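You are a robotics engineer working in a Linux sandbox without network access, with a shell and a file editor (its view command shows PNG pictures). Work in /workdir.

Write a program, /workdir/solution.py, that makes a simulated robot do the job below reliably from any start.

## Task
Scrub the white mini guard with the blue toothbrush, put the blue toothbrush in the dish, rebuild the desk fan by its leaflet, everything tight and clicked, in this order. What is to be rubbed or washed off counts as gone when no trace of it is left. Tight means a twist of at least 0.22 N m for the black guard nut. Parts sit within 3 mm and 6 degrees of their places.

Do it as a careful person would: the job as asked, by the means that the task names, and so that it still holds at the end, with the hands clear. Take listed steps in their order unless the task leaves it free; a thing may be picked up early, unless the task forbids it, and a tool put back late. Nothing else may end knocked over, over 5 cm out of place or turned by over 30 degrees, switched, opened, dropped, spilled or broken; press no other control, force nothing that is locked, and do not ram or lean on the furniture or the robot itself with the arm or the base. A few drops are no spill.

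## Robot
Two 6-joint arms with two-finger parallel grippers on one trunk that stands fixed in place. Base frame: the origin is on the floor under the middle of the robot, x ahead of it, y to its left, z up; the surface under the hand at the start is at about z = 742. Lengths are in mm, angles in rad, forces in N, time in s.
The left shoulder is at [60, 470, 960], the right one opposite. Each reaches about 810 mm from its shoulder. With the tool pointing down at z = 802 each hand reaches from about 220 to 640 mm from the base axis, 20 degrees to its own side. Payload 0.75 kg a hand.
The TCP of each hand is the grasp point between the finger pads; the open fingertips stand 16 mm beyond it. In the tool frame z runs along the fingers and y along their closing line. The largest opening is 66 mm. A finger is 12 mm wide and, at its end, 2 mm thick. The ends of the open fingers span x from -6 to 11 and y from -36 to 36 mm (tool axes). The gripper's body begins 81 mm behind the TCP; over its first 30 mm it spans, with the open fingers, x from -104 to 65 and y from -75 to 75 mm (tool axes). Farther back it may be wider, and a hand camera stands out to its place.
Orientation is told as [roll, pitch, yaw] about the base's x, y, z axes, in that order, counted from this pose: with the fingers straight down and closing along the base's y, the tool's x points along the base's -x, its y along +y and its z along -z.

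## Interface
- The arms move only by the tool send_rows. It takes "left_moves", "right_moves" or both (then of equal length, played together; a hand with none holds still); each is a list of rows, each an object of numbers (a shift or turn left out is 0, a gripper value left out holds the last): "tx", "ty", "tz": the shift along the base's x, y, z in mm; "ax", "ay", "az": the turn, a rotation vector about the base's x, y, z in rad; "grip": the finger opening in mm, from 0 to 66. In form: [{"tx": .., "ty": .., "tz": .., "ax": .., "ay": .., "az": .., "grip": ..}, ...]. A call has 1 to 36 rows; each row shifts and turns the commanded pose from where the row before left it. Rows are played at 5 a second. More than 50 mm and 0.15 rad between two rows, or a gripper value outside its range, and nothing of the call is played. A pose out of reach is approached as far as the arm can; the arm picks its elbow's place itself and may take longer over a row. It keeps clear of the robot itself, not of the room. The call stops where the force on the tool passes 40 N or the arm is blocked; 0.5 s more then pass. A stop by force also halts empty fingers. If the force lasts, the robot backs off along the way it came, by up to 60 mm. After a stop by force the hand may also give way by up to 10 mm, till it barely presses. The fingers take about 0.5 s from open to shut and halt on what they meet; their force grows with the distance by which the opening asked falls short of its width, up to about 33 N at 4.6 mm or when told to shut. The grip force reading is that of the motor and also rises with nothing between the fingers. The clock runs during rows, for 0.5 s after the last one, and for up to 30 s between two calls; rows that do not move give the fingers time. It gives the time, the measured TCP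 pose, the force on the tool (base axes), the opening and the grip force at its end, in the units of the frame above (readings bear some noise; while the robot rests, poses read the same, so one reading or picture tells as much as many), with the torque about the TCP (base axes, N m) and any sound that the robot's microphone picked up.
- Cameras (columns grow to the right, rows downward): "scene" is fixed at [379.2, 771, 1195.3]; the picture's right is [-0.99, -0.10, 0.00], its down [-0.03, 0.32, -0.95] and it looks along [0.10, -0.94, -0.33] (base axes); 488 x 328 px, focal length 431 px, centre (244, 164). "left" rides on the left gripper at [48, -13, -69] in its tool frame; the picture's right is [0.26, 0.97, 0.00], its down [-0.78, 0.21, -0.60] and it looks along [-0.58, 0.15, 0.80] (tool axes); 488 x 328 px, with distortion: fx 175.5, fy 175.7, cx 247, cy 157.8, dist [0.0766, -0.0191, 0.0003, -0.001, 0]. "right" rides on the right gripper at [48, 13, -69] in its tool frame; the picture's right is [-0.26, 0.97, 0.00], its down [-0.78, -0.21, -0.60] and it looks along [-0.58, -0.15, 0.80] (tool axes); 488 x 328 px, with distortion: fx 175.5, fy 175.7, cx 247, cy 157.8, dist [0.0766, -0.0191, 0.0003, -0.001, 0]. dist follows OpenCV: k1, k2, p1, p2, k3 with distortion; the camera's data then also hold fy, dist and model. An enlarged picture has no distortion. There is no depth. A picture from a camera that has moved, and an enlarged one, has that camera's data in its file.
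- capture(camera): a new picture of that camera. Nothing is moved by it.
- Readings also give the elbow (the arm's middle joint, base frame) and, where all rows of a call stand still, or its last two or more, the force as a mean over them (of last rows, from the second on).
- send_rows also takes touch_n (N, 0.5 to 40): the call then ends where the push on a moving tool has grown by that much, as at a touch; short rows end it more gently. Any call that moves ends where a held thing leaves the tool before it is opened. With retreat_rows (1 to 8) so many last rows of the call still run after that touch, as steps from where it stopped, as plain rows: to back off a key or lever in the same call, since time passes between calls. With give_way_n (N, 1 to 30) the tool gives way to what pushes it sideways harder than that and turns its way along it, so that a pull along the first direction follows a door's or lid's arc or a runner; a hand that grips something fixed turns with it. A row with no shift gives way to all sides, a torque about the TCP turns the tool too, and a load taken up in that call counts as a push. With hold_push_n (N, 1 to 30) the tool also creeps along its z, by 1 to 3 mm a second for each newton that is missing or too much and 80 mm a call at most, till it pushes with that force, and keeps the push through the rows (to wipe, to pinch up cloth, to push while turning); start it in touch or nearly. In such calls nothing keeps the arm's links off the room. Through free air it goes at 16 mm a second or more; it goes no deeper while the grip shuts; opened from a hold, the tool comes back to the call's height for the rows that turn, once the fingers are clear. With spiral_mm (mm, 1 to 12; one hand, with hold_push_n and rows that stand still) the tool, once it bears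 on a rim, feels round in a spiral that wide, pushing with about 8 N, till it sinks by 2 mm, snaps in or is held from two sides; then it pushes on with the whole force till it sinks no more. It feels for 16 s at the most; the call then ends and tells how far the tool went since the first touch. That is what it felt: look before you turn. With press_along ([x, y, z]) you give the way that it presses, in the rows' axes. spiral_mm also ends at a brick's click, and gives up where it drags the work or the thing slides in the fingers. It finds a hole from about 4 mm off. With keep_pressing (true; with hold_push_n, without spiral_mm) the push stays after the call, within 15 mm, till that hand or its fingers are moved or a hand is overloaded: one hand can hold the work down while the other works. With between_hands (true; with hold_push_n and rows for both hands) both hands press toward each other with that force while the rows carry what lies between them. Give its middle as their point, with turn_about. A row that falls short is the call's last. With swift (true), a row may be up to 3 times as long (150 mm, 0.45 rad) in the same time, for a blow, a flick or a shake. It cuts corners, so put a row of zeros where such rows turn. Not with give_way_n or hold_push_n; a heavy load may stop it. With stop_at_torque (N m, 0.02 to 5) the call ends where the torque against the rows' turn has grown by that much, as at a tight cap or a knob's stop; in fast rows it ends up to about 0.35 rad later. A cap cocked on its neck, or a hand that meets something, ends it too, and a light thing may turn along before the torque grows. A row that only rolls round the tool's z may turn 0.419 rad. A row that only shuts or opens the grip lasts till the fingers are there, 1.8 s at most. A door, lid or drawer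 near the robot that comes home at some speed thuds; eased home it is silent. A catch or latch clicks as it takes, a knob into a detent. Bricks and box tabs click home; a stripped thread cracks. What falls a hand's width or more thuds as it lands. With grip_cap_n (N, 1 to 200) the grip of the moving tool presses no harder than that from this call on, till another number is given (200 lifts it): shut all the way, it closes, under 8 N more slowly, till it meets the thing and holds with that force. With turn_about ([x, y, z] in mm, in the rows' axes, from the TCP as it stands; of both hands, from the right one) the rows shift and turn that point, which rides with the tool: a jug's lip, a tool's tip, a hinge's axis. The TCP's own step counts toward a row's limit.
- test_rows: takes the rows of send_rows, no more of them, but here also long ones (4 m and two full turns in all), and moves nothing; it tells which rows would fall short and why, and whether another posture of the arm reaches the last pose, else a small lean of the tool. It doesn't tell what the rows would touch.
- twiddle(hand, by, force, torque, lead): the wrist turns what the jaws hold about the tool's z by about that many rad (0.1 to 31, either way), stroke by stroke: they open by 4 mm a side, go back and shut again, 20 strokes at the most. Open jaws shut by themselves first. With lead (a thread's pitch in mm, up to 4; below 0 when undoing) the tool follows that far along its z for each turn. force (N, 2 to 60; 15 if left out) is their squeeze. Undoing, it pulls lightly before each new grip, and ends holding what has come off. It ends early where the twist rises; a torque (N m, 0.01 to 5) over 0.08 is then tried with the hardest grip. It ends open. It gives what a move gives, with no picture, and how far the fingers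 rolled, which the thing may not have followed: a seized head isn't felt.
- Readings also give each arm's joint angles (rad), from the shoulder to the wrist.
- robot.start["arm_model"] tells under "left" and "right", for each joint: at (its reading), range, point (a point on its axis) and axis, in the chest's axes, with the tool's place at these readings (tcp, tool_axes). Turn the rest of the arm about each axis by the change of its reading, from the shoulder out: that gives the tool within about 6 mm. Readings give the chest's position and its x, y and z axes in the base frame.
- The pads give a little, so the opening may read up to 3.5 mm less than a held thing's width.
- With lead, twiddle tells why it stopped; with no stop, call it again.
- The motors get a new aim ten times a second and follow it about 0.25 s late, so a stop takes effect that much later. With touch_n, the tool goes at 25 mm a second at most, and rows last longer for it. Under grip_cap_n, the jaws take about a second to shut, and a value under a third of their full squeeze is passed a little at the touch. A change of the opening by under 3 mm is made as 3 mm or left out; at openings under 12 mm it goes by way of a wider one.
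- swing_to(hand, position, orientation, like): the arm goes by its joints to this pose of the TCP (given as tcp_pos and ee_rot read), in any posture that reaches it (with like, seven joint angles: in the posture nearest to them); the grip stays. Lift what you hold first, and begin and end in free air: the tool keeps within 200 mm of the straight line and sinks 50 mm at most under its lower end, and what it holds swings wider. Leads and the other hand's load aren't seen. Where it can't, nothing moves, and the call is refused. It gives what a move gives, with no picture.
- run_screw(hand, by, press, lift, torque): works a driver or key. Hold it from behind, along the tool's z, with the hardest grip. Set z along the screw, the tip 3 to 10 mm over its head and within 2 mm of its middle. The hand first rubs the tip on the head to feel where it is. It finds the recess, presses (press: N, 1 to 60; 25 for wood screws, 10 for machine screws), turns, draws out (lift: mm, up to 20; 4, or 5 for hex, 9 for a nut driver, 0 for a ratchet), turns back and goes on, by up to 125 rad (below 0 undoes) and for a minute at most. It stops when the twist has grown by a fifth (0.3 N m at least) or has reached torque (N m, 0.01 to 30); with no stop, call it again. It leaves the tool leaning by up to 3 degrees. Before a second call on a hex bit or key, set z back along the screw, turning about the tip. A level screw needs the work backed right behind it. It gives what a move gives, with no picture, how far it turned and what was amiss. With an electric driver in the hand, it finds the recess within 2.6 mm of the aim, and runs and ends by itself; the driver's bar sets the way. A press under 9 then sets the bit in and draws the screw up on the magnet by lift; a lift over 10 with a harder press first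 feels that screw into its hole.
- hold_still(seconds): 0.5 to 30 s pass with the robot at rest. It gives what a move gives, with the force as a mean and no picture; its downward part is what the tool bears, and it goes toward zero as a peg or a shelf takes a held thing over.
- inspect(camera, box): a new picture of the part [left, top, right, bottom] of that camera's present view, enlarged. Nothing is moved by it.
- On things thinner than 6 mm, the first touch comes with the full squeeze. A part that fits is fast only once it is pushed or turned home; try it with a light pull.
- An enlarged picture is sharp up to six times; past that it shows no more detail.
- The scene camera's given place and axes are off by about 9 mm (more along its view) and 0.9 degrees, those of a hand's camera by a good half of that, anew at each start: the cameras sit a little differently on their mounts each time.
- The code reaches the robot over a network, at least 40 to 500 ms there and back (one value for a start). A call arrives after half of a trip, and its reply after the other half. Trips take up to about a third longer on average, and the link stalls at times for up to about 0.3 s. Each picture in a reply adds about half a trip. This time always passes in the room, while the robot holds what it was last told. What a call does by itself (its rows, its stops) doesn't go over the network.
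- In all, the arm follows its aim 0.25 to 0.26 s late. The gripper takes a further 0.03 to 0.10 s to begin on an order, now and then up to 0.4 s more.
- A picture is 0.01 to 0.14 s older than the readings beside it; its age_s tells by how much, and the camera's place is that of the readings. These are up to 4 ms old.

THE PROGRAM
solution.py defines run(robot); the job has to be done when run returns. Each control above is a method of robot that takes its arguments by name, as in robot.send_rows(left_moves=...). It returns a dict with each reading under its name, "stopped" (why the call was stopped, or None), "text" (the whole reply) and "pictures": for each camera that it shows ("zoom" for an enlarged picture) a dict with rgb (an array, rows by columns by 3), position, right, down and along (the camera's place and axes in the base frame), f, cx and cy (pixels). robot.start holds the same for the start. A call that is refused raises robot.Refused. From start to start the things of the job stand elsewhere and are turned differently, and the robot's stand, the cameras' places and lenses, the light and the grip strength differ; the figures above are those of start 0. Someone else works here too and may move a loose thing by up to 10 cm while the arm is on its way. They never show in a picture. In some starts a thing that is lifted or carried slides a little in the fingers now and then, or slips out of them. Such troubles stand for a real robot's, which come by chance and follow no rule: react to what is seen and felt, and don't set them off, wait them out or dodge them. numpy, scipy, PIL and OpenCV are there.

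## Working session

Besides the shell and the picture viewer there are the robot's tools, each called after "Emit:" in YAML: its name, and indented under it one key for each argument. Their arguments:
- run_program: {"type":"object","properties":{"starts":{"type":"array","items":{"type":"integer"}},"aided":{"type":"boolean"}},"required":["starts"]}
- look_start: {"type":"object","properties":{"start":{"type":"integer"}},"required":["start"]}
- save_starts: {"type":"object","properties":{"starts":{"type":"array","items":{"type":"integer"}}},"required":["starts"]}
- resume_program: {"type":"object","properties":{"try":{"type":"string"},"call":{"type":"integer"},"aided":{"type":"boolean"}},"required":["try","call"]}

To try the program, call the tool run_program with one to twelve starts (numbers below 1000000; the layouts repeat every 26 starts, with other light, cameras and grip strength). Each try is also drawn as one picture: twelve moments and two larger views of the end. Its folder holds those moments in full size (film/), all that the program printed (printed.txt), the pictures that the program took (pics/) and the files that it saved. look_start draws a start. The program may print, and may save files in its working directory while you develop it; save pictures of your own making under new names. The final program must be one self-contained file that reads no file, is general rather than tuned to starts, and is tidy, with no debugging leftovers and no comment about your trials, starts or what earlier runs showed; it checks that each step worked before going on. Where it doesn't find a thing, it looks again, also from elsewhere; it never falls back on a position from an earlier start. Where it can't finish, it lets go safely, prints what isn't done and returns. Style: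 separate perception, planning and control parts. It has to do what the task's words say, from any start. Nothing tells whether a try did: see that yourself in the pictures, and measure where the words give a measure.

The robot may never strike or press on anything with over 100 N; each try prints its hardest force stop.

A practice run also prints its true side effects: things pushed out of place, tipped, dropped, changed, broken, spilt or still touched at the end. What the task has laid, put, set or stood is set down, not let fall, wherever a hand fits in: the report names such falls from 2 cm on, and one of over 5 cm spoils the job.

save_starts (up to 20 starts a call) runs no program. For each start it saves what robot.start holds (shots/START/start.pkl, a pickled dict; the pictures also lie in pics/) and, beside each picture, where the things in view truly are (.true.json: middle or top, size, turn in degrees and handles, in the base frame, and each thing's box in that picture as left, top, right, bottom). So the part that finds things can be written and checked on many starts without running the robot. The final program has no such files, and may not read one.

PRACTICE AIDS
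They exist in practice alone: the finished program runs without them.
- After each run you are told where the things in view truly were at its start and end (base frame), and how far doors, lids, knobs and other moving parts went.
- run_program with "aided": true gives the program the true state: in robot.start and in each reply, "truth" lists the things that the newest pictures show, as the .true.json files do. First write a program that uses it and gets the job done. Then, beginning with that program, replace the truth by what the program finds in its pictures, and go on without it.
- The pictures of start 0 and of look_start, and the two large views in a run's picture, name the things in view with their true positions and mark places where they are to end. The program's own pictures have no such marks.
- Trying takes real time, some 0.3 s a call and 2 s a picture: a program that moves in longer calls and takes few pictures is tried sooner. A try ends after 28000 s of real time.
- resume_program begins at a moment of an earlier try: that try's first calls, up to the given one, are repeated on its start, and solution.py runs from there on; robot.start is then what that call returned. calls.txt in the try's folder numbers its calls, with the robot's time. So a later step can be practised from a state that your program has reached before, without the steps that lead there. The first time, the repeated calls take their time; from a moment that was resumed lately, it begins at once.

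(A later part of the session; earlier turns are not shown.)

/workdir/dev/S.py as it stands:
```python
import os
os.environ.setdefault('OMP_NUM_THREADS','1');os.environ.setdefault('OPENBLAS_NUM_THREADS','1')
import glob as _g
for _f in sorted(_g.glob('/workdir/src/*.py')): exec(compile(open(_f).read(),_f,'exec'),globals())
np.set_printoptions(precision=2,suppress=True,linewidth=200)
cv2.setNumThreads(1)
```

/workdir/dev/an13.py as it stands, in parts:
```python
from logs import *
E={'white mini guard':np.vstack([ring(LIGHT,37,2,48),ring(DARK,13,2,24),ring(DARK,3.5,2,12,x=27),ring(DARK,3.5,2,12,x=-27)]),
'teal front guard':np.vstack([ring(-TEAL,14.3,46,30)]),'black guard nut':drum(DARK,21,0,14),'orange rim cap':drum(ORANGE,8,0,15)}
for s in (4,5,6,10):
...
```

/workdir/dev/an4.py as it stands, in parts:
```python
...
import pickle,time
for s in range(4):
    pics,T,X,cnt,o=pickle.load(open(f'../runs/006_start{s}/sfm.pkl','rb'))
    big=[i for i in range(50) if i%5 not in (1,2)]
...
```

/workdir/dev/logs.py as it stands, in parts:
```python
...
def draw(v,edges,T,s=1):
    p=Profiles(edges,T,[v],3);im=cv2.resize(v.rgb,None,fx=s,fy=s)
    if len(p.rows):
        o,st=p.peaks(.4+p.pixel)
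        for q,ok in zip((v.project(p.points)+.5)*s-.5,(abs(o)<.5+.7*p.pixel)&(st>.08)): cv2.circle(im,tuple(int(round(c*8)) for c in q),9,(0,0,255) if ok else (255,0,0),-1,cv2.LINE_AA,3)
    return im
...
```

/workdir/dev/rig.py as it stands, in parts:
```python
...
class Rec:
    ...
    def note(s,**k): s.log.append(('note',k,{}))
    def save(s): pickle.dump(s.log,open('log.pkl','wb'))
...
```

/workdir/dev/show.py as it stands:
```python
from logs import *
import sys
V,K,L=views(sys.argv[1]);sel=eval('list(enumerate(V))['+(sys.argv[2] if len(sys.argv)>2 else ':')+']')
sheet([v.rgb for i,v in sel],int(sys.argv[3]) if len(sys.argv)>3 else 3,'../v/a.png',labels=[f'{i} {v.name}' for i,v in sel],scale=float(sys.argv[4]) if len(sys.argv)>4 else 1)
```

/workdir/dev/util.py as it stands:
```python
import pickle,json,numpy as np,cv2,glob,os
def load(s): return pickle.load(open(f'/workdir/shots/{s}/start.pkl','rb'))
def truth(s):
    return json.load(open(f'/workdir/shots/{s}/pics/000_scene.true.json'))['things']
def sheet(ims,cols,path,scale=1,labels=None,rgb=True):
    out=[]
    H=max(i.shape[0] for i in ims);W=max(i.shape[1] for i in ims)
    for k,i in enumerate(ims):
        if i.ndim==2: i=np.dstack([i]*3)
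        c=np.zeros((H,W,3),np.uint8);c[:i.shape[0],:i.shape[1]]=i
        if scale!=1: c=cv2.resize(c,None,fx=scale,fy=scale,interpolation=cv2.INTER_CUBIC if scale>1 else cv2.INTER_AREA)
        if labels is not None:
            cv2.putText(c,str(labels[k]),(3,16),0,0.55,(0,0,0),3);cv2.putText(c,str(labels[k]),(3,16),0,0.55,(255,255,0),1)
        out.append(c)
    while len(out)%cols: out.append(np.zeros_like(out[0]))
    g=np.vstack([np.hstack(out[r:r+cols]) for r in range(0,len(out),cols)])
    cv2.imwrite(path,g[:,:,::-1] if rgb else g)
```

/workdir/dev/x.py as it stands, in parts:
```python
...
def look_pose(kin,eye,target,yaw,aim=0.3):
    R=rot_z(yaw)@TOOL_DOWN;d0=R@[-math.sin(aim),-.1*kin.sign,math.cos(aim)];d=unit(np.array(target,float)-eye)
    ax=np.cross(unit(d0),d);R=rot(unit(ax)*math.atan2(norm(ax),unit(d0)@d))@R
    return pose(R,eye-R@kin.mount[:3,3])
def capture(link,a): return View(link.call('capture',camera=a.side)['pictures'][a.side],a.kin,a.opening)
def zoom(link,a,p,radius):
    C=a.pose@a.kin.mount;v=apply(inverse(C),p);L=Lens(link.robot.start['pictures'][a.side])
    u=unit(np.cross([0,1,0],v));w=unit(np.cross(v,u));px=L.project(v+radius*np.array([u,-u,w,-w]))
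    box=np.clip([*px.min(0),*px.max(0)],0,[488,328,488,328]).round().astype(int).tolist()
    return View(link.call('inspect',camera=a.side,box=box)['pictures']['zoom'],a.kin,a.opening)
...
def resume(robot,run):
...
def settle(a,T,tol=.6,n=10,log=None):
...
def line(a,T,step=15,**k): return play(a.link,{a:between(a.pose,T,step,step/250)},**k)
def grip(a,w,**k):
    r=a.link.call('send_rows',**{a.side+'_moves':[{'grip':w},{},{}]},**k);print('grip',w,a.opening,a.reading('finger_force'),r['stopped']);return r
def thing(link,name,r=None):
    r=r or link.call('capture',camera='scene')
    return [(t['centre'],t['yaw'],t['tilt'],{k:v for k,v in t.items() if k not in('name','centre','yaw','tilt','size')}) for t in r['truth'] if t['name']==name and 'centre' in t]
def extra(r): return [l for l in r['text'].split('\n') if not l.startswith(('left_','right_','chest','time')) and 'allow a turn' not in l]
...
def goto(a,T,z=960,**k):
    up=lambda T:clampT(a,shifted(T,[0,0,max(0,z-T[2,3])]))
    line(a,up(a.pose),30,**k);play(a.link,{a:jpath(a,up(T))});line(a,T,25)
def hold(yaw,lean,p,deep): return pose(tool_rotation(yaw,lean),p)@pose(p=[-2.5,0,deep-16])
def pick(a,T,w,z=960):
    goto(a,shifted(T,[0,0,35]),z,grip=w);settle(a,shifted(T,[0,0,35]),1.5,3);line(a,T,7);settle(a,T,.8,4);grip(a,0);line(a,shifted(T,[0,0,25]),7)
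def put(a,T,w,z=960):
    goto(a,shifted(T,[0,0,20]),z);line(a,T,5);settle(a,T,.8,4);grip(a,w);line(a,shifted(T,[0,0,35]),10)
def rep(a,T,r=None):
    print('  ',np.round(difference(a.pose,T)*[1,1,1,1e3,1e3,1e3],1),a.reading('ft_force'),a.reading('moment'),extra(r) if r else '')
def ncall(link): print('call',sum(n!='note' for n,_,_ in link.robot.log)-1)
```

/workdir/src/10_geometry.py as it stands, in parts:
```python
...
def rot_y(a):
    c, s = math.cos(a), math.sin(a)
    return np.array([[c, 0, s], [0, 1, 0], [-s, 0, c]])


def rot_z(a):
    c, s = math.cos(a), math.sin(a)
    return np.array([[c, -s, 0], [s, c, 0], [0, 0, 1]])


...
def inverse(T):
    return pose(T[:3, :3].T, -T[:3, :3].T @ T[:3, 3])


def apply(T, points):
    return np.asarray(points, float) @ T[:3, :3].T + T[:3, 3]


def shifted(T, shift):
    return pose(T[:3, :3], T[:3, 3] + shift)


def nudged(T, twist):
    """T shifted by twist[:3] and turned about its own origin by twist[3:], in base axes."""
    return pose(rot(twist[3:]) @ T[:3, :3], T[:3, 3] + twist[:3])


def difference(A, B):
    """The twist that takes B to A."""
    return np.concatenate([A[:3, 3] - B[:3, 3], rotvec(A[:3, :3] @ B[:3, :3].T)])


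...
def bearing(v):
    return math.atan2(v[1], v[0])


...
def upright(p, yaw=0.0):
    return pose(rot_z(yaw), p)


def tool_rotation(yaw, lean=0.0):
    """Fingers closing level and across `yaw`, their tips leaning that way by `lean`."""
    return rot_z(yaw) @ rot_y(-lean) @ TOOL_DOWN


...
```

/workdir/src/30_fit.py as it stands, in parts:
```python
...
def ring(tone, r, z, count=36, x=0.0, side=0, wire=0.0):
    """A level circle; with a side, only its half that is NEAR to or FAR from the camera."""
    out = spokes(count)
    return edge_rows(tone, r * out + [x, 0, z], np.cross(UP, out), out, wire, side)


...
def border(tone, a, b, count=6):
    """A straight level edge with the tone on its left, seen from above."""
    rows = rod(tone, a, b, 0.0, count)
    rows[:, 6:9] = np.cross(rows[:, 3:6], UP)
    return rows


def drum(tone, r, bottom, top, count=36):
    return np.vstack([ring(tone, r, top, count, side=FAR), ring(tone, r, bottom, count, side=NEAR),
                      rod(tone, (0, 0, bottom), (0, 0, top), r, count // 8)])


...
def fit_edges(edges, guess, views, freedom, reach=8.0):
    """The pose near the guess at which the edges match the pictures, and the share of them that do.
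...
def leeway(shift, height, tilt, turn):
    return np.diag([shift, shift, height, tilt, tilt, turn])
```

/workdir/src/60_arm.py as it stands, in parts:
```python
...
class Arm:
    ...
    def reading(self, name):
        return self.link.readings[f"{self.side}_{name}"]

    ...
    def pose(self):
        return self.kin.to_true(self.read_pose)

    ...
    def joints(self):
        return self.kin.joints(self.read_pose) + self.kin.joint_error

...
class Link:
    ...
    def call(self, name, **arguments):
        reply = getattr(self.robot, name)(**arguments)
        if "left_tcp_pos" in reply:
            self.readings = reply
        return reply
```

View /workdir/v/a.png

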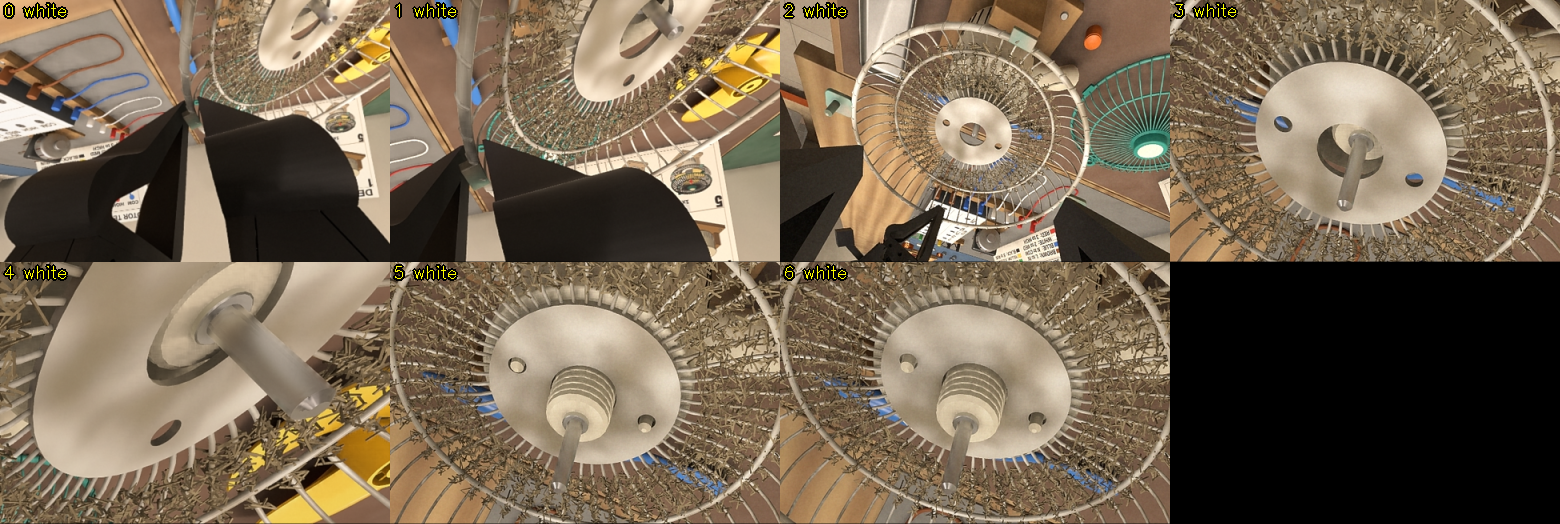

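```bash
cd /workdir && cat > solution.py <<'E'
import sys;sys.path.insert(0,'/workdir/dev')
from x import *
def run(robot):
  link,L,R=resume(robot,'008')
  try:
   if robot.start['time']<100:
    for ang,sl,deep in [(90,.28,9),(65,.0,14),(65,.25,18),(65,.45,22),(90,.25,20),(65,.6,26)]:
        w=thing(link,'white mini guard')[0];W=upright([w[0][0]+1.4,w[0][1]+.6,743],math.radians(w[1]+90))
        g=pose(rot_z(math.radians(ang)))@pose(rot_y(sl),[100,0,36])@hold(math.pi/2,.1,[0,0,0],deep)
        pick(L,W@g,26,820);line(L,shifted(W@g,[0,0,70]),wait=3);t=thing(link,'white mini guard')[0];print(ang,sl,deep,np.array(t[0])-w[0]-[0,0,70]-difference(L.pose,shifted(W@g,[0,0,70]))[:3],t[1]-w[1],t[2])
        link.robot.note(name='held');capture(link,L)
        put(L,W@g,26,800)
   else:
    M=upright([447.8,-193.3,837.55],.01)
    pick(L,hold(-.47,.45,[646.5,173.6,750],3.5),60);link.robot.note(name='nut');capture(link,L)
    put(L,hold(-1,.45,[330,0,750],3.5),60,850);print(thing(link,'black guard nut'))
    goto(L,look_pose(L.kin,np.array([400,120,1000.]),M[:3,3]+[0,0,50],-1.3))
    T=hold(1.05,0,[330,0,750],5);goto(R,shifted(T,[0,0,70]));v=zoom(link,R,np.array([330,0,750]),35)
    f=fit_edges(drum(DARK,21,0,14),upright([330,0,744]),[v],leeway(4,1.5,.002,.002));print(f.share,f.pose[:3,3])
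    pick(R,hold(1.05,0,f.pose[:3,3]+[0,0,7],4),60,800);capture(link,R)
    T=hold(.6,0,M[:3,3]+[0,0,19.5+7],4);goto(R,shifted(T,[0,0,40]));print(settle(R,shifted(T,[0,0,40])));zoom(link,R,apply(M,[0,0,50]),35)
    line(R,shifted(T,[0,0,5]),8);settle(R,shifted(T,[0,0,5]));r=line(R,shifted(T,[0,0,-7]),2);rep(R,T,r);zoom(link,R,apply(M,[0,0,25]),35);zoom(link,L,apply(M,[0,0,20]),35);ncall(link)
    for i in range(3):
        r=link.call('twiddle',hand='right',by=12,lead=3,torque=.3);rep(R,T,r);print(r['time']);zoom(link,L,apply(M,[0,0,20]),35);print(thing(link,'black guard nut',link.robot.log[-1][2]))
  finally: link.robot.save()
E
sed -i "s/;print('grip',w,a.opening,a.reading('finger_force'),r\['stopped'\]);return r/\n    if w==0 or r['stopped']: print('grip',a.opening,r['stopped'] or '')\n    return r/" dev/x.py
```

```text
(no output)
```

Emit:
resume_program:
  try: "008_start14"
  call: 44
  aided: true

```text
start 14: the program ran to its end; ended at 275 s after 152 calls; force stops 0; side effects: sf rear is still touched; picture: runs/017_start14/film.png
truly, at the start (base frame, mm): blue toothbrush middle [474.0, -308.0, 759.0], turned -179.0 degrees; white mini guard middle [372.0, 59.0, 769.0], turned -15.0 degrees; dish top [325.0, -221.0, 746.0], turned -90.0 degrees; teal front guard middle [675.0, -211.0, 765.0], turned -180.0 degrees; black guard nut middle [643.0, 171.0, 749.0], turned -83.0 degrees; yellow impeller middle [624.0, 33.0, 762.0], turned 115.0 degrees; orange rim cap middle [529.0, -155.0, 750.0], turned 61.0 degrees; orange rim cap middle [405.0, -120.0, 750.0], turned -88.0 degrees; dish middle [325.0, -221.0, 748.0], turned -90.0 degrees; yellow shaft cap middle [368.0, 251.0, 753.0], turned 90.0 degrees; brass thumb nut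 middle [315.0, 250.0, 749.0], turned 90.0 degrees; brush rest middle [445.0, -308.0, 752.0], turned -89.0 degrees; white thermal fuse middle [368.0, 306.0, 754.0], turned -90.0 degrees; front motor shield middle [450.0, 281.0, 756.0], turned -90.0 degrees; brass thumb nut middle [315.0, 302.0, 749.0], turned 90.0 degrees; rotor middle [565.0, 271.0, 820.0], turned 90.0 degrees
truly, at the end (base frame, mm): blue toothbrush middle [474.0, -308.0, 759.0], turned -179.0 degrees; white mini guard middle [270.0, -3.0, 769.0], turned -158.0 degrees; teal front guard middle [675.0, -211.0, 765.0], turned -180.0 degrees; black guard nut middle [643.0, 171.0, 749.0], turned -83.0 degrees; yellow impeller middle [624.0, 33.0, 762.0], turned 115.0 degrees; orange rim cap middle [529.0, -155.0, 750.0], turned 61.0 degrees; orange rim cap middle [405.0, -120.0, 750.0], turned -88.0 degrees; brass thumb nut middle [315.0, 250.0, 749.0], turned 90.0 degrees; yellow shaft cap middle [368.0, 251.0, 753.0], turned 90.0 degrees; brass thumb nut middle [315.0, 302.0, 749.0], turned 90.0 degrees; white thermal fuse middle [368.0, 306.0, 754.0], turned -90.0 degrees; front motor shield middle [450.0, 281.0, 756.0], turned -90.0 degrees; brass thumb nut middle [315.0, 354.0, 749.0], turned 90.0 degrees; brush rest middle [445.0, -308.0, 752.0], turned -89.0 degrees; black capacitor middle [377.0, 368.0, 757.0], turned -90.0 degrees; dish middle [325.0, -221.0, 748.0], turned -90.0 degrees
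grip 8.3 
90 0.28 9 [ -8.22   2.38 -42.93] -1.0 24
grip 8.3 
65 0.0 14 [-11.24   5.53 -39.88] 0.0 24
grip 4.9 
65 0.25 18 [ -5.51  -0.72 -17.24] -3.0 10
grip 2.1 
65 0.45 22 [-3.47 -4.02  0.97] -3.0 3
grip 8.3 
90 0.25 20 [ -3.61   2.41 -26.97] 0.0 16
grip 1.8 
65 0.6 26 [-34.52 -15.42  33.21] -24.0 20
```

Emit:
resume_program:
  try: "016_start14"
  call: 120
  aided: true

```text
start 14: the program ran to its end; ended at 346 s after 81 calls; force stops 6, the hardest at 51 N; side effects: none; picture: runs/018_start14/film.png
truly, at the start (base frame, mm): blue toothbrush middle [474.0, -308.0, 759.0], turned -179.0 degrees; white mini guard middle [372.0, 59.0, 769.0], turned -15.0 degrees; dish top [325.0, -221.0, 746.0], turned -90.0 degrees; teal front guard middle [675.0, -211.0, 765.0], turned -180.0 degrees; black guard nut middle [643.0, 171.0, 749.0], turned -83.0 degrees; yellow impeller middle [624.0, 33.0, 762.0], turned 115.0 degrees; orange rim cap middle [529.0, -155.0, 750.0], turned 61.0 degrees; orange rim cap middle [405.0, -120.0, 750.0], turned -88.0 degrees; dish middle [325.0, -221.0, 748.0], turned -90.0 degrees; yellow shaft cap middle [368.0, 251.0, 753.0], turned 90.0 degrees; brass thumb nut middle [315.0, 250.0, 749.0], turned 90.0 degrees; brush rest middle [445.0, -308.0, 752.0], turned -89.0 degrees; white thermal fuse middle [368.0, 306.0, 754.0], turned -90.0 degrees; front motor shield middle [450.0, 281.0, 756.0], turned -90.0 degrees; brass thumb nut middle [315.0, 302.0, 749.0], turned 90.0 degrees; rotor middle [565.0, 271.0, 820.0], turned 90.0 degrees
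truly, at the end (base frame, mm): blue toothbrush middle [490.0, -395.0, 748.0], turned 173.0 degrees; white mini guard middle [507.0, -315.0, 795.0], turned -46.0 degrees; dish top [325.0, -221.0, 746.0], turned -90.0 degrees; teal front guard middle [677.0, -211.0, 765.0], turned 180.0 degrees; black guard nut middle [678.0, -66.0, 749.0], turned 167.0 degrees; yellow impeller middle [623.0, 34.0, 762.0], turned 116.0 degrees; orange rim cap middle [529.0, -155.0, 750.0], turned 61.0 degrees; orange rim cap middle [529.0, -71.0, 750.0], turned -90.0 degrees; dish middle [325.0, -221.0, 748.0], turned -90.0 degrees; brush rest middle [410.0, -317.0, 752.0], turned -91.0 degrees; yellow shaft cap middle [368.0, 251.0, 753.0], turned 90.0 degrees; rotor middle [565.0, 271.0, 820.0], turned 90.0 degrees; front motor shield middle [450.0, 281.0, 756.0], turned -90.0 degrees; brass thumb nut middle [315.0, 250.0, 749.0], turned 90.0 degrees; drilled block middle [565.0, 271.0, 764.0], turned 90.0 degrees; brown lead middle [493.0, -486.0, 751.0]
grip 40.3 
[([327.0, 2.0, 749.0], -114.0, 0, {'foot_top_z': [742.0, 756.0]})]
0.4166666666666667 [330.19  -4.7  743.93]
STOP stopped in row 5 (right hand): the force on the tool passed its limit at 40 N (the readings are from after the stop) (hand on the other arm); the commanded pose is now the measured one
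grip 38.2 
STOP stopped in row 5 (right hand): the arm was blocked (hand on the other arm); the commanded pose is now the measured one
STOP stopped in row 6 (right hand): the arm was blocked (hand on the other arm); the commanded pose is now the measured one
STOP stopped in row 6 (right hand): the arm was blocked (hand on something outside); the commanded pose is now the measured one
STOP stopped in row 8 (right hand): the arm was blocked; the commanded pose is now the measured one
(9, array([-0.12, -1.54, -1.03, -0.01,  0.  ,  0.  ]))
STOP stopped in row 5 (right hand): the held thing left the tool; the commanded pose is now the measured one
STOP stopped in row 3 (right hand): the force on the tool passed its limit at 51 N (the readings are from after the stop); the commanded pose is now the measured one
   [  4.4   2.6  15.6  20.9 -28.8   2.4] [-1.3, -1.3, -0.7] [-0.07, -0.06, 0.03] ['stops so far: 10, the hardest at 51 N', 'stopped in row 3 (right hand): the force on the tool passed its limit at 51 N (the readings are from after the stop); the commanded pose is now the measured one']
call 75
   [  -2.7   -1.7    0.7  -12.6  -21.7 2043.7] [-0.9, -0.4, -0.1] [-0.01, -0.04, 0.03] ['stops so far: 10, the hardest at 51 N', 'fingers rolled: 3.77', 'strokes: 6', 'stopped: it turns too hard, or the strokes slip, at about 0.23 N m']
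291.2
[([678.0, -66.0, 749.0], 167.0, 0, {'foot_top_z': [742.0, 756.0]})]
   [  -1.8   -1.9    2.    15.   -15.8 -521.2] [-0.9, -0.5, -0.6] [0.01, -0.07, 0.05] ['stops so far: 10, the hardest at 51 N', 'fingers rolled: 5.288', 'strokes: 4', 'stopped: the twist at the wrist rose to the torque asked for']
320.9
[([678.0, -66.0, 749.0], 167.0, 0, {'foot_top_z': [742.0, 756.0]})]
   [  -2.8   -2.8    1.9   10.6  -21.4 -808.3] [-1.7, -1.0, 0.1] [0.06, -0.06, -0.02] ['stops so far: 10, the hardest at 51 N', 'fingers rolled: 3.124', 'strokes: 4', 'stopped: it turns too hard, or the strokes slip, at about 0.18 N m']
346.1
[([678.0, -66.0, 749.0], 167.0, 0, {'foot_top_z': [742.0, 756.0]})]
```

```bash
cd /workdir
python3 - <<'E'
s=open('solution.py').read()
s=s.replace("    goto(L,look_pose(L.kin,np.array([400,120,1000.]),M[:3,3]+[0,0,50],-1.3))\n","    goto(L,hold(-1,0,[300,350,980],0))\n")
s=s.replace("    line(R,shifted(T,[0,0,5]),8);","    goto(L,look_pose(L.kin,np.array([400,130,1020.]),M[:3,3]+[0,0,50],-1.3))\n    line(R,shifted(T,[0,0,5]),8);")
s=s.replace("goto(R,shifted(T,[0,0,70]));","goto(R,shifted(T,[0,0,70]),grip=66);link.call('hold_still',seconds=.5);").replace("range(3):\n        r=link.call('twiddle',hand='right',by=12","range(4):\n        r=link.call('twiddle',hand='right',by=10")
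open('solution.py','w').write(s)
E
```

```text
(no output)
```

Emit:
resume_program:
  try: "016_start14"
  call: 120
  aided: true

```text
start 14: the program ran to its end; ended at 449 s after 71 calls; force stops 0; side effects: none; picture: runs/019_start14/film.png
truly, at the start (base frame, mm): blue toothbrush middle [474.0, -308.0, 759.0], turned -179.0 degrees; white mini guard middle [372.0, 59.0, 769.0], turned -15.0 degrees; dish top [325.0, -221.0, 746.0], turned -90.0 degrees; teal front guard middle [675.0, -211.0, 765.0], turned -180.0 degrees; black guard nut middle [643.0, 171.0, 749.0], turned -83.0 degrees; yellow impeller middle [624.0, 33.0, 762.0], turned 115.0 degrees; orange rim cap middle [529.0, -155.0, 750.0], turned 61.0 degrees; orange rim cap middle [405.0, -120.0, 750.0], turned -88.0 degrees; dish middle [325.0, -221.0, 748.0], turned -90.0 degrees; yellow shaft cap middle [368.0, 251.0, 753.0], turned 90.0 degrees; brass thumb nut middle [315.0, 250.0, 749.0], turned 90.0 degrees; brush rest middle [445.0, -308.0, 752.0], turned -89.0 degrees; white thermal fuse middle [368.0, 306.0, 754.0], turned -90.0 degrees; front motor shield middle [450.0, 281.0, 756.0], turned -90.0 degrees; brass thumb nut middle [315.0, 302.0, 749.0], turned 90.0 degrees; rotor middle [565.0, 271.0, 820.0], turned 90.0 degrees
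truly, at the end (base frame, mm): blue toothbrush middle [474.0, -308.0, 759.0], turned -179.0 degrees; white mini guard middle [446.0, -196.0, 864.0], turned -91.0 degrees; dish top [325.0, -221.0, 746.0], turned -90.0 degrees; teal front guard middle [675.0, -211.0, 765.0], turned -180.0 degrees; black guard nut middle [445.0, -196.0, 847.0], turned 114.0 degrees; yellow impeller middle [624.0, 33.0, 762.0], turned 115.0 degrees; orange rim cap middle [529.0, -155.0, 750.0], turned 61.0 degrees; orange rim cap middle [529.0, -71.0, 750.0], turned -90.0 degrees; dish middle [325.0, -221.0, 748.0], turned -90.0 degrees; brush rest middle [445.0, -308.0, 752.0], turned -89.0 degrees; brown lead middle [493.0, -486.0, 751.0]; yellow shaft cap middle [368.0, 251.0, 753.0], turned 90.0 degrees; rotor middle [565.0, 271.0, 820.0], turned 90.0 degrees; blue lead middle [565.0, -486.0, 751.0]; front motor shield middle [450.0, 281.0, 756.0], turned -90.0 degrees; brass thumb nut middle [315.0, 250.0, 749.0], turned 90.0 degrees
grip 40.0 
[([327.0, 3.0, 749.0], -115.0, 0, {'foot_top_z': [742.0, 756.0]})]
0.8409090909090909 [329.8    5.59 741.55]
grip 40.6 
(9, array([-0.43, -0.34, -0.93, -0.  ,  0.  , -0.  ]))
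   [ 0.1 -0.2 -3.8 -0.3 -0.8  0.2] [0.4, -0.4, 0.8] [-0.03, 0.07, 0.0] []
call 63
   [  -1.8   -1.7   -9.8   -7.9    3.9 -540.9] [-1.4, -2.2, -0.1] [0.04, -0.07, 0.03] ['fingers rolled: 10.001', 'strokes: 5']
263.9
[([445.0, -196.0, 852.0], 13.0, 0, {'foot_top_z': [845.0, 859.0]})]
   [   -2.1    -3.     -8.4   -14.5    -1.2 -1077.1] [-2.7, -1.3, -0.1] [0.1, -0.09, -0.01] ['fingers rolled: 10.001', 'strokes: 5']
329.3
[([445.0, -196.0, 850.0], 165.0, 0, {'foot_top_z': [843.0, 857.0]})]
   [   -1.7    -2.6   -11.    -27.4    -5.  -1626.4] [0.1, -0.7, -0.5] [0.04, -0.02, 0.02] ['fingers rolled: 10.001', 'strokes: 5']
372.3
[([445.0, -196.0, 848.0], -46.0, 0, {'foot_top_z': [841.0, 855.0]})]
   [  -11.3     6.    -13.8   -78.4    -9.5 -2480.3] [-1.2, -1.0, 0.0] [0.03, -0.06, -0.02] ['stopped: the force on the tool changed by as much as was asked; the commanded pose is now the measured one', 'fingers rolled: 9.041', 'strokes: 4']
448.7
[([445.0, -196.0, 847.0], 114.0, 0, {'foot_top_z': [840.0, 854.0]})]
```

```bash
cd /workdir/dev && python3 show.py 019 : 5 .65
```

```text
(no output)
```

View /workdir/v/a.png

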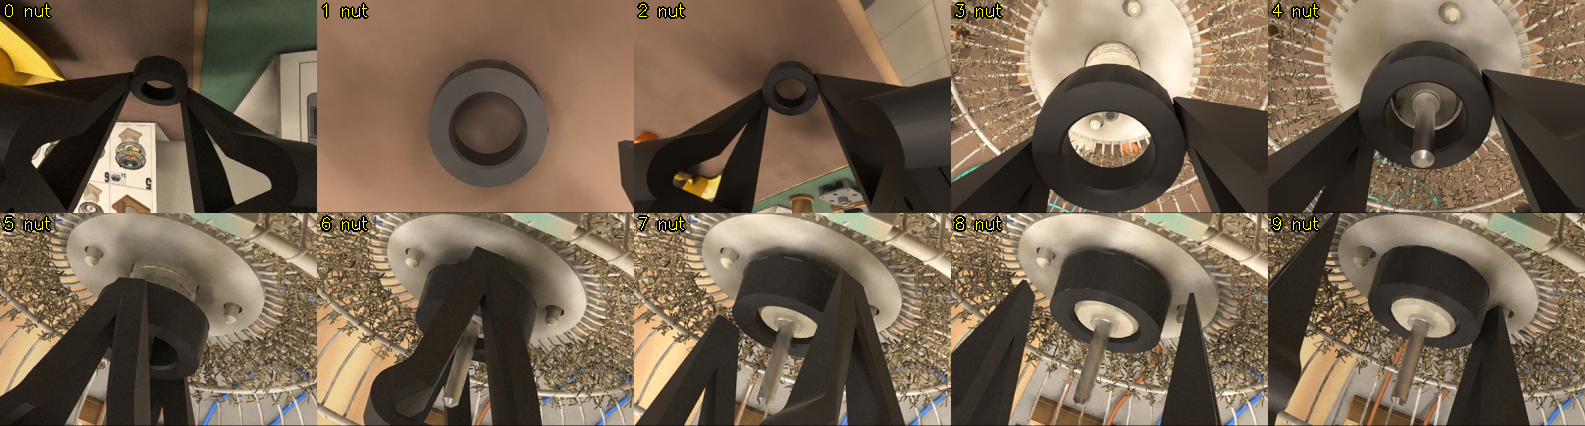

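```bash
cd /workdir && cat > solution.py <<'E'
import sys;sys.path.insert(0,'/workdir/dev')
from x import *
def roll(a,by,step,dz=0,**k):
    n=math.ceil(abs(by)/step);z=a.command[:3,2]
    rows=[dict(zip(('tx','ty','tz','ax','ay','az'),[*(z*dz/n),*(z*by/n)]))]*n
    r=a.link.call('send_rows',**{a.side+'_moves':rows},**k)
    a.command=a.read_pose if r['stopped'] else nudged(a.command,np.r_[z*dz,z*by]);return r
def run(robot):
  link,L,R=resume(robot,'008')
  try:
    M=upright([447.8,-193.3,837.55],.01)
    def nut(): zoom(link,L,apply(M,[0,0,20]),35);return [(t[3]['foot_top_z'][0],t[1]) for t in thing(link,'black guard nut',link.robot.log[-1][2])]
    print(nut());z=15
    for i in range(10):
        grip(R,52);q=R.kin.joints(R.command)[5];roll(R,-2.8-q,.41)
        T=pose(tool_rotation(bearing(-R.pose[:3,0])),M[:3,3]+[0,0,z+7+16]);settle(R,T,1,3)
        link.call('send_rows',right_moves=[{'grip':0},{}],grip_cap_n=12)
        r=roll(R,5.6,.41,1.3,stop_at_torque=.15);print(i,r['time'],R.joints[5].round(2),(R.pose[:3,3]-T[:3,3]).round(1),R.opening,R.reading('moment')[2],r['stopped'],nut())
        z=max(2.5,nut()[0][0]-837)
        if r['stopped']: break
    ncall(link)
    grip(R,52);q=R.kin.joints(R.command)[5];roll(R,-1.8-q,.41)
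    T=pose(tool_rotation(bearing(-R.pose[:3,0])),M[:3,3]+[0,0,z+7+16]);settle(R,T,1,3)
    link.call('send_rows',right_moves=[{'grip':0},{}],grip_cap_n=200)
    for i in range(22):
        r=roll(R,.04,.02);print('%.3f %.3f'%(R.joints[5],R.kin.joints(R.command)[5]-R.kin.joints(R.read_pose)[5]),R.reading('moment')[2],R.opening,nut(),extra(r))
  finally: link.robot.save()
E
```

```text
(no output)
```

Emit:
resume_program:
  try: "019_start14"
  call: 183
  aided: true

```text
start 14: the program ran to its end; ended at 344 s after 105 calls; force stops 0; side effects: sf nut is still touched; picture: runs/020_start14/film.png
truly, at the start (base frame, mm): blue toothbrush middle [474.0, -308.0, 759.0], turned -179.0 degrees; white mini guard middle [372.0, 59.0, 769.0], turned -15.0 degrees; dish top [325.0, -221.0, 746.0], turned -90.0 degrees; teal front guard middle [675.0, -211.0, 765.0], turned -180.0 degrees; black guard nut middle [643.0, 171.0, 749.0], turned -83.0 degrees; yellow impeller middle [624.0, 33.0, 762.0], turned 115.0 degrees; orange rim cap middle [529.0, -155.0, 750.0], turned 61.0 degrees; orange rim cap middle [405.0, -120.0, 750.0], turned -88.0 degrees; dish middle [325.0, -221.0, 748.0], turned -90.0 degrees; yellow shaft cap middle [368.0, 251.0, 753.0], turned 90.0 degrees; brass thumb nut middle [315.0, 250.0, 749.0], turned 90.0 degrees; brush rest middle [445.0, -308.0, 752.0], turned -89.0 degrees; white thermal fuse middle [368.0, 306.0, 754.0], turned -90.0 degrees; front motor shield middle [450.0, 281.0, 756.0], turned -90.0 degrees; brass thumb nut middle [315.0, 302.0, 749.0], turned 90.0 degrees; rotor middle [565.0, 271.0, 820.0], turned 90.0 degrees
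truly, at the end (base frame, mm): blue toothbrush middle [474.0, -308.0, 759.0], turned -179.0 degrees; white mini guard middle [445.0, -196.0, 864.0], turned -88.0 degrees; dish top [325.0, -221.0, 746.0], turned -90.0 degrees; teal front guard middle [675.0, -211.0, 765.0], turned -180.0 degrees; black guard nut middle [445.0, -196.0, 847.0], turned 73.0 degrees; yellow impeller middle [624.0, 33.0, 762.0], turned 115.0 degrees; orange rim cap middle [529.0, -155.0, 750.0], turned 61.0 degrees; orange rim cap middle [529.0, -71.0, 750.0], turned -90.0 degrees; brush rest middle [445.0, -308.0, 752.0], turned -89.0 degrees; dish middle [325.0, -221.0, 748.0], turned -90.0 degrees; brown lead middle [493.0, -486.0, 751.0]; blue lead middle [565.0, -486.0, 751.0]; yellow shaft cap middle [368.0, 251.0, 753.0], turned 90.0 degrees; rotor middle [565.0, 271.0, 820.0], turned 90.0 degrees; front motor shield middle [450.0, 281.0, 756.0], turned -90.0 degrees; brass thumb nut middle [315.0, 250.0, 749.0], turned 90.0 degrees
[(852.0, -139.0)]
0 237.7 2.84 [0.8 0.3 0.4] 40.6 0.0 None [(846.0, -94.0)]
1 252.3 2.84 [ 0.4 -0.4  0.2] 40.8 -0.03 None [(845.0, -54.0)]
2 265.3 2.84 [ 0.7 -0.  -1.5] 41.1 0.07 None [(844.0, -14.0)]
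3 278.8 2.85 [ 0.2 -0.2  0. ] 40.8 0.03 None [(842.0, 25.0)]
4 292.5 2.83 [ 0.1 -0.5 -0.6] 40.8 0.03 None [(841.0, 65.0)]
5 305.2 2.64 [ 0.8  1.  -1.9] 40.6 -0.24 stopped in row 14 (right hand): the torque grew by the amount asked; the commanded pose is now the measured one [(840.0, 121.0)]
call 55
-1.739 0.019 0.05 40.3 [(840.0, 120.0)] []
-1.696 0.016 0.07 40.3 [(840.0, 118.0)] []
-1.661 0.021 0.04 40.3 [(840.0, 116.0)] []
-1.616 0.017 0.05 40.3 [(840.0, 113.0)] []
-1.581 0.021 0.02 40.3 [(840.0, 111.0)] []
-1.540 0.021 0.05 40.3 [(840.0, 109.0)] []
-1.501 0.021 0.1 40.3 [(840.0, 107.0)] []
-1.462 0.022 0.06 40.3 [(840.0, 104.0)] []
-1.419 0.019 0.04 40.3 [(840.0, 102.0)] []
-1.380 0.020 0.05 40.3 [(840.0, 100.0)] []
-1.344 0.024 0.07 40.3 [(840.0, 98.0)] []
-1.305 0.025 0.08 40.3 [(840.0, 95.0)] []
-1.264 0.024 0.08 40.3 [(840.0, 93.0)] []
-1.217 0.018 0.08 40.3 [(840.0, 91.0)] []
-1.178 0.018 0.08 40.3 [(840.0, 88.0)] []
-1.139 0.019 0.07 40.3 [(840.0, 86.0)] []
-1.099 0.019 0.04 40.3 [(840.0, 84.0)] []
-1.058 0.018 0.07 40.3 [(840.0, 82.0)] []
-1.018 0.018 0.05 40.3 [(840.0, 79.0)] []
-0.978 0.018 0.06 40.3 [(840.0, 77.0)] []
-0.946 0.026 0.06 40.3 [(840.0, 75.0)] []
-0.905 0.025 0.07 40.3 [(840.0, 73.0)] []
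```

```bash
cd /workdir && python3 - <<'E'
s=open('solution.py').read()
a=s.index("    print(nut());z=15");b=s.index("    for i in range(22)")
s=s[:a]+'''    for i in range(30):
        r=roll(R,.12,.06)
        if R.reading('moment')[2]>.15 or R.joints[5]>2: break
    print(i)
'''+s[b:].replace("range(22)","range(16)").replace("roll(R,.04,.02)","roll(R,.05,.025)")
open('solution.py','w').write(s)
E
```

```text
(no output)
```

Emit:
resume_program:
  try: "020_start14"
  call: 288
  aided: true

```text
start 14: the program ran to its end; ended at 395 s after 60 calls; force stops 0; side effects: sf nut is still touched; picture: runs/021_start14/film.png
truly, at the start (base frame, mm): blue toothbrush middle [474.0, -308.0, 759.0], turned -179.0 degrees; white mini guard middle [372.0, 59.0, 769.0], turned -15.0 degrees; dish top [325.0, -221.0, 746.0], turned -90.0 degrees; teal front guard middle [675.0, -211.0, 765.0], turned -180.0 degrees; black guard nut middle [643.0, 171.0, 749.0], turned -83.0 degrees; yellow impeller middle [624.0, 33.0, 762.0], turned 115.0 degrees; orange rim cap middle [529.0, -155.0, 750.0], turned 61.0 degrees; orange rim cap middle [405.0, -120.0, 750.0], turned -88.0 degrees; dish middle [325.0, -221.0, 748.0], turned -90.0 degrees; yellow shaft cap middle [368.0, 251.0, 753.0], turned 90.0 degrees; brass thumb nut middle [315.0, 250.0, 749.0], turned 90.0 degrees; brush rest middle [445.0, -308.0, 752.0], turned -89.0 degrees; white thermal fuse middle [368.0, 306.0, 754.0], turned -90.0 degrees; front motor shield middle [450.0, 281.0, 756.0], turned -90.0 degrees; brass thumb nut middle [315.0, 302.0, 749.0], turned 90.0 degrees; rotor middle [565.0, 271.0, 820.0], turned 90.0 degrees
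truly, at the end (base frame, mm): blue toothbrush middle [474.0, -308.0, 759.0], turned -179.0 degrees; white mini guard middle [445.0, -196.0, 864.0], turned -88.0 degrees; dish top [325.0, -221.0, 746.0], turned -90.0 degrees; teal front guard middle [675.0, -211.0, 765.0], turned -180.0 degrees; black guard nut middle [445.0, -196.0, 847.0], turned -139.0 degrees; yellow impeller middle [624.0, 33.0, 762.0], turned 115.0 degrees; orange rim cap middle [529.0, -155.0, 750.0], turned 61.0 degrees; orange rim cap middle [529.0, -71.0, 750.0], turned -90.0 degrees; brush rest middle [445.0, -308.0, 752.0], turned -89.0 degrees; dish middle [325.0, -221.0, 748.0], turned -90.0 degrees; brown lead middle [493.0, -486.0, 751.0]; blue lead middle [565.0, -486.0, 751.0]; yellow shaft cap middle [368.0, 251.0, 753.0], turned 90.0 degrees; rotor middle [565.0, 271.0, 820.0], turned 90.0 degrees; front motor shield middle [450.0, 281.0, 756.0], turned -90.0 degrees; brass thumb nut middle [315.0, 250.0, 749.0], turned 90.0 degrees
24
2.139 0.007 0.06 40.3 [(840.0, -100.0)] []
2.189 0.008 0.02 40.3 [(840.0, -103.0)] []
2.239 0.008 0.04 40.3 [(840.0, -106.0)] []
2.285 0.011 0.04 40.3 [(840.0, -109.0)] []
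2.338 0.009 0.05 40.3 [(840.0, -112.0)] []
2.388 0.008 0.05 40.3 [(840.0, -115.0)] []
2.435 0.011 0.08 40.3 [(840.0, -117.0)] []
2.492 0.005 0.03 40.3 [(840.0, -121.0)] []
2.538 0.009 0.07 40.3 [(840.0, -123.0)] []
2.586 0.010 0.09 40.3 [(840.0, -126.0)] []
2.636 0.011 0.04 40.3 [(840.0, -129.0)] []
2.681 0.016 0.1 40.3 [(839.0, -131.0)] []
2.724 0.023 0.16 40.3 [(840.0, -134.0)] []
2.761 0.035 0.24 40.3 [(840.0, -136.0)] []
2.799 0.047 0.36 40.3 [(840.0, -138.0)] []
2.838 0.059 0.43 40.0 [(840.0, -139.0)] []
```

```bash
cd /workdir
cat > solution.py <<'E'
import sys;sys.path.insert(0,'/workdir/dev')
from x import *
IMP=np.vstack([ring(LIGHT,18,40,36,side=NEAR),ring(DARK,15.8,40,36),ring(LIGHT,10.1,40,24),ring(DARK,3.3,40,12)])
TE=np.vstack([ring(-TEAL,14.3,46,30),ring(TEAL,100.3,2,60,wire=2.4),ring(TEAL,74,25,40,wire=1.2)]+[r for x in(-113,113) for r in (ring(TEAL,9,4,16,x=x,side=FAR),ring(TEAL,9,0,16,x=x,side=NEAR),ring(-TEAL,4.1,4,16,x=x,side=NEAR))])
WH=np.vstack([ring(LIGHT,37,2,48),ring(LIGHT,100,36,60,wire=2.1),ring(LIGHT,74,6,40,wire=1.2)]+[e for s in(1,-1) for e in(border(LIGHT,(s*103,-9*s,38),(s*118,-9*s,38)),border(LIGHT,(s*118,9*s,38),(s*103,9*s,38)),rod(DARK,(113*s,0,38),(113*s,0,46),3))])
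def run(robot):
  link,L,R=resume(robot,'008')
  def see(a,E,T,z,r,lw,name):
    link.robot.note(name=name);link.call('hold_still',seconds=.5);v=zoom(link,a,apply(T,[0,0,z]),r);f=fit_edges(E,T,[v],lw,10);ims.append(draw(v,E,f.pose));print(name,round(f.share,2),np.round(difference(f.pose,T)*[1,1,1,1e3,1e3,1e3],1));return f.pose
  ims=[];tab=leeway(5,1.5,.002,.002);hand=leeway(1.5,1.5,.06,.02)
  def foot(n): t=thing(link,n);return [(t[0][:2],t[1],t[2],t[3]['foot_top_z'][0]) for t in t]
  try:
    M=upright([447.8,-193.3,837.55],.01)
    grip(R,60);line(R,shifted(R.pose,[0,0,80]));goto(R,hold(.5,0,[300,-350,980],0))
    I=upright([626,34,743]);goto(L,hold(-.66,.66,apply(I,[0,0,32]),-70),grip=66);I=see(L,IMP,I,40,35,tab,'imp')
    pick(L,hold(-.66,.66,apply(I,[0,0,33]),7),56,800);put(L,hold(-1,.66,[370,30,776],7),56,830);goto(L,hold(-1,0,[300,350,980],0))
    I=upright([370,30,743]);goto(R,hold(1,.1,apply(I,[0,0,32]),-60),grip=66);I=see(R,IMP,I,40,35,tab,'imp')
    pick(R,hold(1,.1,apply(I,[0,0,33]),7),56,800)
    g=hold(.6,.1,[0,0,33],7);T=shifted(M@g,[0,0,55]);goto(R,T);settle(R,T);g=inverse(see(R,IMP,R.pose@inverse(g),40,35,hand,'held'))@R.pose
    print(settle(R,shifted(M@g,[0,0,52]))[1])
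    for z in (44,36,28,22,16,10,4,-2):
        r=line(R,shifted(M@g,[0,0,z]),3);rep(R,M@g,r)
        if r['stopped'] or R.reading('ft_force')[2]>24: break
    line(R,R.pose);see(R,IMP,R.pose@inverse(g),40,35,hand,'held');grip(R,56);line(R,shifted(R.pose,[0,0,50]));print(foot('yellow impeller'));ncall(link)
    goto(R,look_pose(R.kin,M[:3,3]+[-20,-40,240],M[:3,3],1.57),grip=66);W=see(R,WH,M,36,135,leeway(1,1,.01,.04),'white')
    I=upright([678.5,-207.2,744.65],math.radians(90.3));g=inverse(I)@hold(.4,.6,apply(I,[0,0,40]),4)
    pick(R,I@g,56,990);T=shifted(W@g,[0,0,38+32]);goto(R,T,990);settle(R,T);g=inverse(see(R,TE,R.pose@inverse(g),20,250,hand,'held'))@R.pose;print(foot('teal front guard'))
    line(R,shifted(W@g,[0,0,38+21]),5);print(settle(R,shifted(W@g,[0,0,38+21]))[1])
    r=line(R,shifted(W@g,[0,0,36]),3);rep(R,shifted(W@g,[0,0,38]),r);print(foot('teal front guard'));grip(R,56);line(R,shifted(R.pose,[0,0,40]));print(foot('teal front guard'));ncall(link)
    I=upright([531,-70,743]);goto(R,hold(.7,.3,apply(I,[0,0,10]),-50),990,grip=30)
  finally: link.robot.save();sheet(ims,3,'/workdir/v/a.png')
from logs import draw,sheet
E
sed -i '/I=upright(\[531,-70,743\])/d' solution.py
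```

```text
(no output)
```

Emit:
resume_program:
  try: "021_start14"
  call: 348
  aided: true

```text
start 14: the program ran to its end; ended at 560 s after 128 calls; force stops 0; side effects: none; picture: runs/022_start14/film.png
truly, at the start (base frame, mm): blue toothbrush middle [474.0, -308.0, 759.0], turned -179.0 degrees; white mini guard middle [372.0, 59.0, 769.0], turned -15.0 degrees; dish top [325.0, -221.0, 746.0], turned -90.0 degrees; teal front guard middle [675.0, -211.0, 765.0], turned -180.0 degrees; black guard nut middle [643.0, 171.0, 749.0], turned -83.0 degrees; yellow impeller middle [624.0, 33.0, 762.0], turned 115.0 degrees; orange rim cap middle [529.0, -155.0, 750.0], turned 61.0 degrees; orange rim cap middle [405.0, -120.0, 750.0], turned -88.0 degrees; dish middle [325.0, -221.0, 748.0], turned -90.0 degrees; yellow shaft cap middle [368.0, 251.0, 753.0], turned 90.0 degrees; brass thumb nut middle [315.0, 250.0, 749.0], turned 90.0 degrees; brush rest middle [445.0, -308.0, 752.0], turned -89.0 degrees; white thermal fuse middle [368.0, 306.0, 754.0], turned -90.0 degrees; front motor shield middle [450.0, 281.0, 756.0], turned -90.0 degrees; brass thumb nut middle [315.0, 302.0, 749.0], turned 90.0 degrees; rotor middle [565.0, 271.0, 820.0], turned 90.0 degrees
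truly, at the end (base frame, mm): blue toothbrush middle [474.0, -308.0, 759.0], turned -179.0 degrees; white mini guard middle [445.0, -196.0, 864.0], turned -88.0 degrees; dish top [325.0, -221.0, 746.0], turned -90.0 degrees; teal front guard middle [445.0, -195.0, 898.0], turned 92.0 degrees; black guard nut middle [445.0, -196.0, 846.0], turned -139.0 degrees; yellow impeller middle [449.0, -194.0, 878.0], turned 68.0 degrees; orange rim cap middle [529.0, -155.0, 750.0], turned 61.0 degrees; orange rim cap middle [529.0, -71.0, 750.0], turned -90.0 degrees; brush rest middle [445.0, -308.0, 752.0], turned -89.0 degrees; brass thumb nut middle [315.0, 302.0, 749.0], turned 90.0 degrees; dish middle [325.0, -221.0, 748.0], turned -90.0 degrees; white thermal fuse middle [368.0, 306.0, 754.0], turned -90.0 degrees; brass thumb nut middle [315.0, 250.0, 749.0], turned 90.0 degrees; yellow shaft cap middle [368.0, 251.0, 753.0], turned 90.0 degrees; front motor shield middle [450.0, 281.0, 756.0], turned -90.0 degrees; rear motor frame middle [490.0, 466.0, 796.0], turned -90.0 degrees
imp 0.99 [-2.2 -3.9  1.6 -0.  -0.4 -0. ]
grip 34.3 
imp 1.0 [ 0.4  0.8  0.4  0.  -0.   0. ]
grip 34.3 
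held 0.96 [ 1.6  1.7  1.7 -4.3 -3.8  0. ]
[-0.11  0.13 -0.13 -0.   -0.    0.  ]
   [ 0.1 -0.4 46.2  2.8 -0.6 -2.4] [0.7, 0.2, 0.5] [-0.07, 0.08, 0.0] []
   [-0.3 -0.4 38.9  2.7 -0.7 -2.8] [0.9, 0.8, 1.0] [-0.07, 0.09, 0.04] []
   [-0.4 -0.5 29.6  0.8  1.6 -3.1] [-1.6, 0.1, 1.2] [-0.04, 0.1, 0.02] []
   [-0.5 -0.5 25.  -0.6 -3.3  2.2] [-0.7, -1.4, 2.9] [-0.09, 0.13, -0.03] []
   [-0.6 -0.3 22.5 -0.7 -3.4  3.1] [-4.1, -3.0, 10.0] [-0.23, -0.03, -0.02] []
   [-0.4 -0.3 22.1  5.1 -7.8  5.1] [-7.6, -6.3, 19.3] [-0.17, 0.18, 0.05] []
   [ -0.   -0.2  21.5  10.5 -14.9   2.9] [-12.3, -8.1, 24.6] [-0.13, 0.24, 0.09] []
held 0.96 [ 0.2 -0.5  0.3 -8.3 11.3  0. ]
[([449.0, -194.0], 68.0, 0, 858.0)]
call 80
white 0.59 [-0.4 -1.   1.6  2.5 -0.5 29. ]
grip 35.9 
held 0.74 [ 0.1 -1.2 -0.6 -4.5 -1.2  7.8]
[([446.0, -198.0], 93.0, 0, 906.0)]
[ 0.88  0.65 -0.15  0.   -0.    0.  ]
   [ 0.   1.6  0.2  4.7 -0.6 -4.4] [1.1, 1.9, 6.1] [-0.22, 0.34, -0.23] []
[([445.0, -195.0], 92.0, 0, 874.0)]
[([445.0, -195.0], 92.0, 0, 874.0)]
call 128
```

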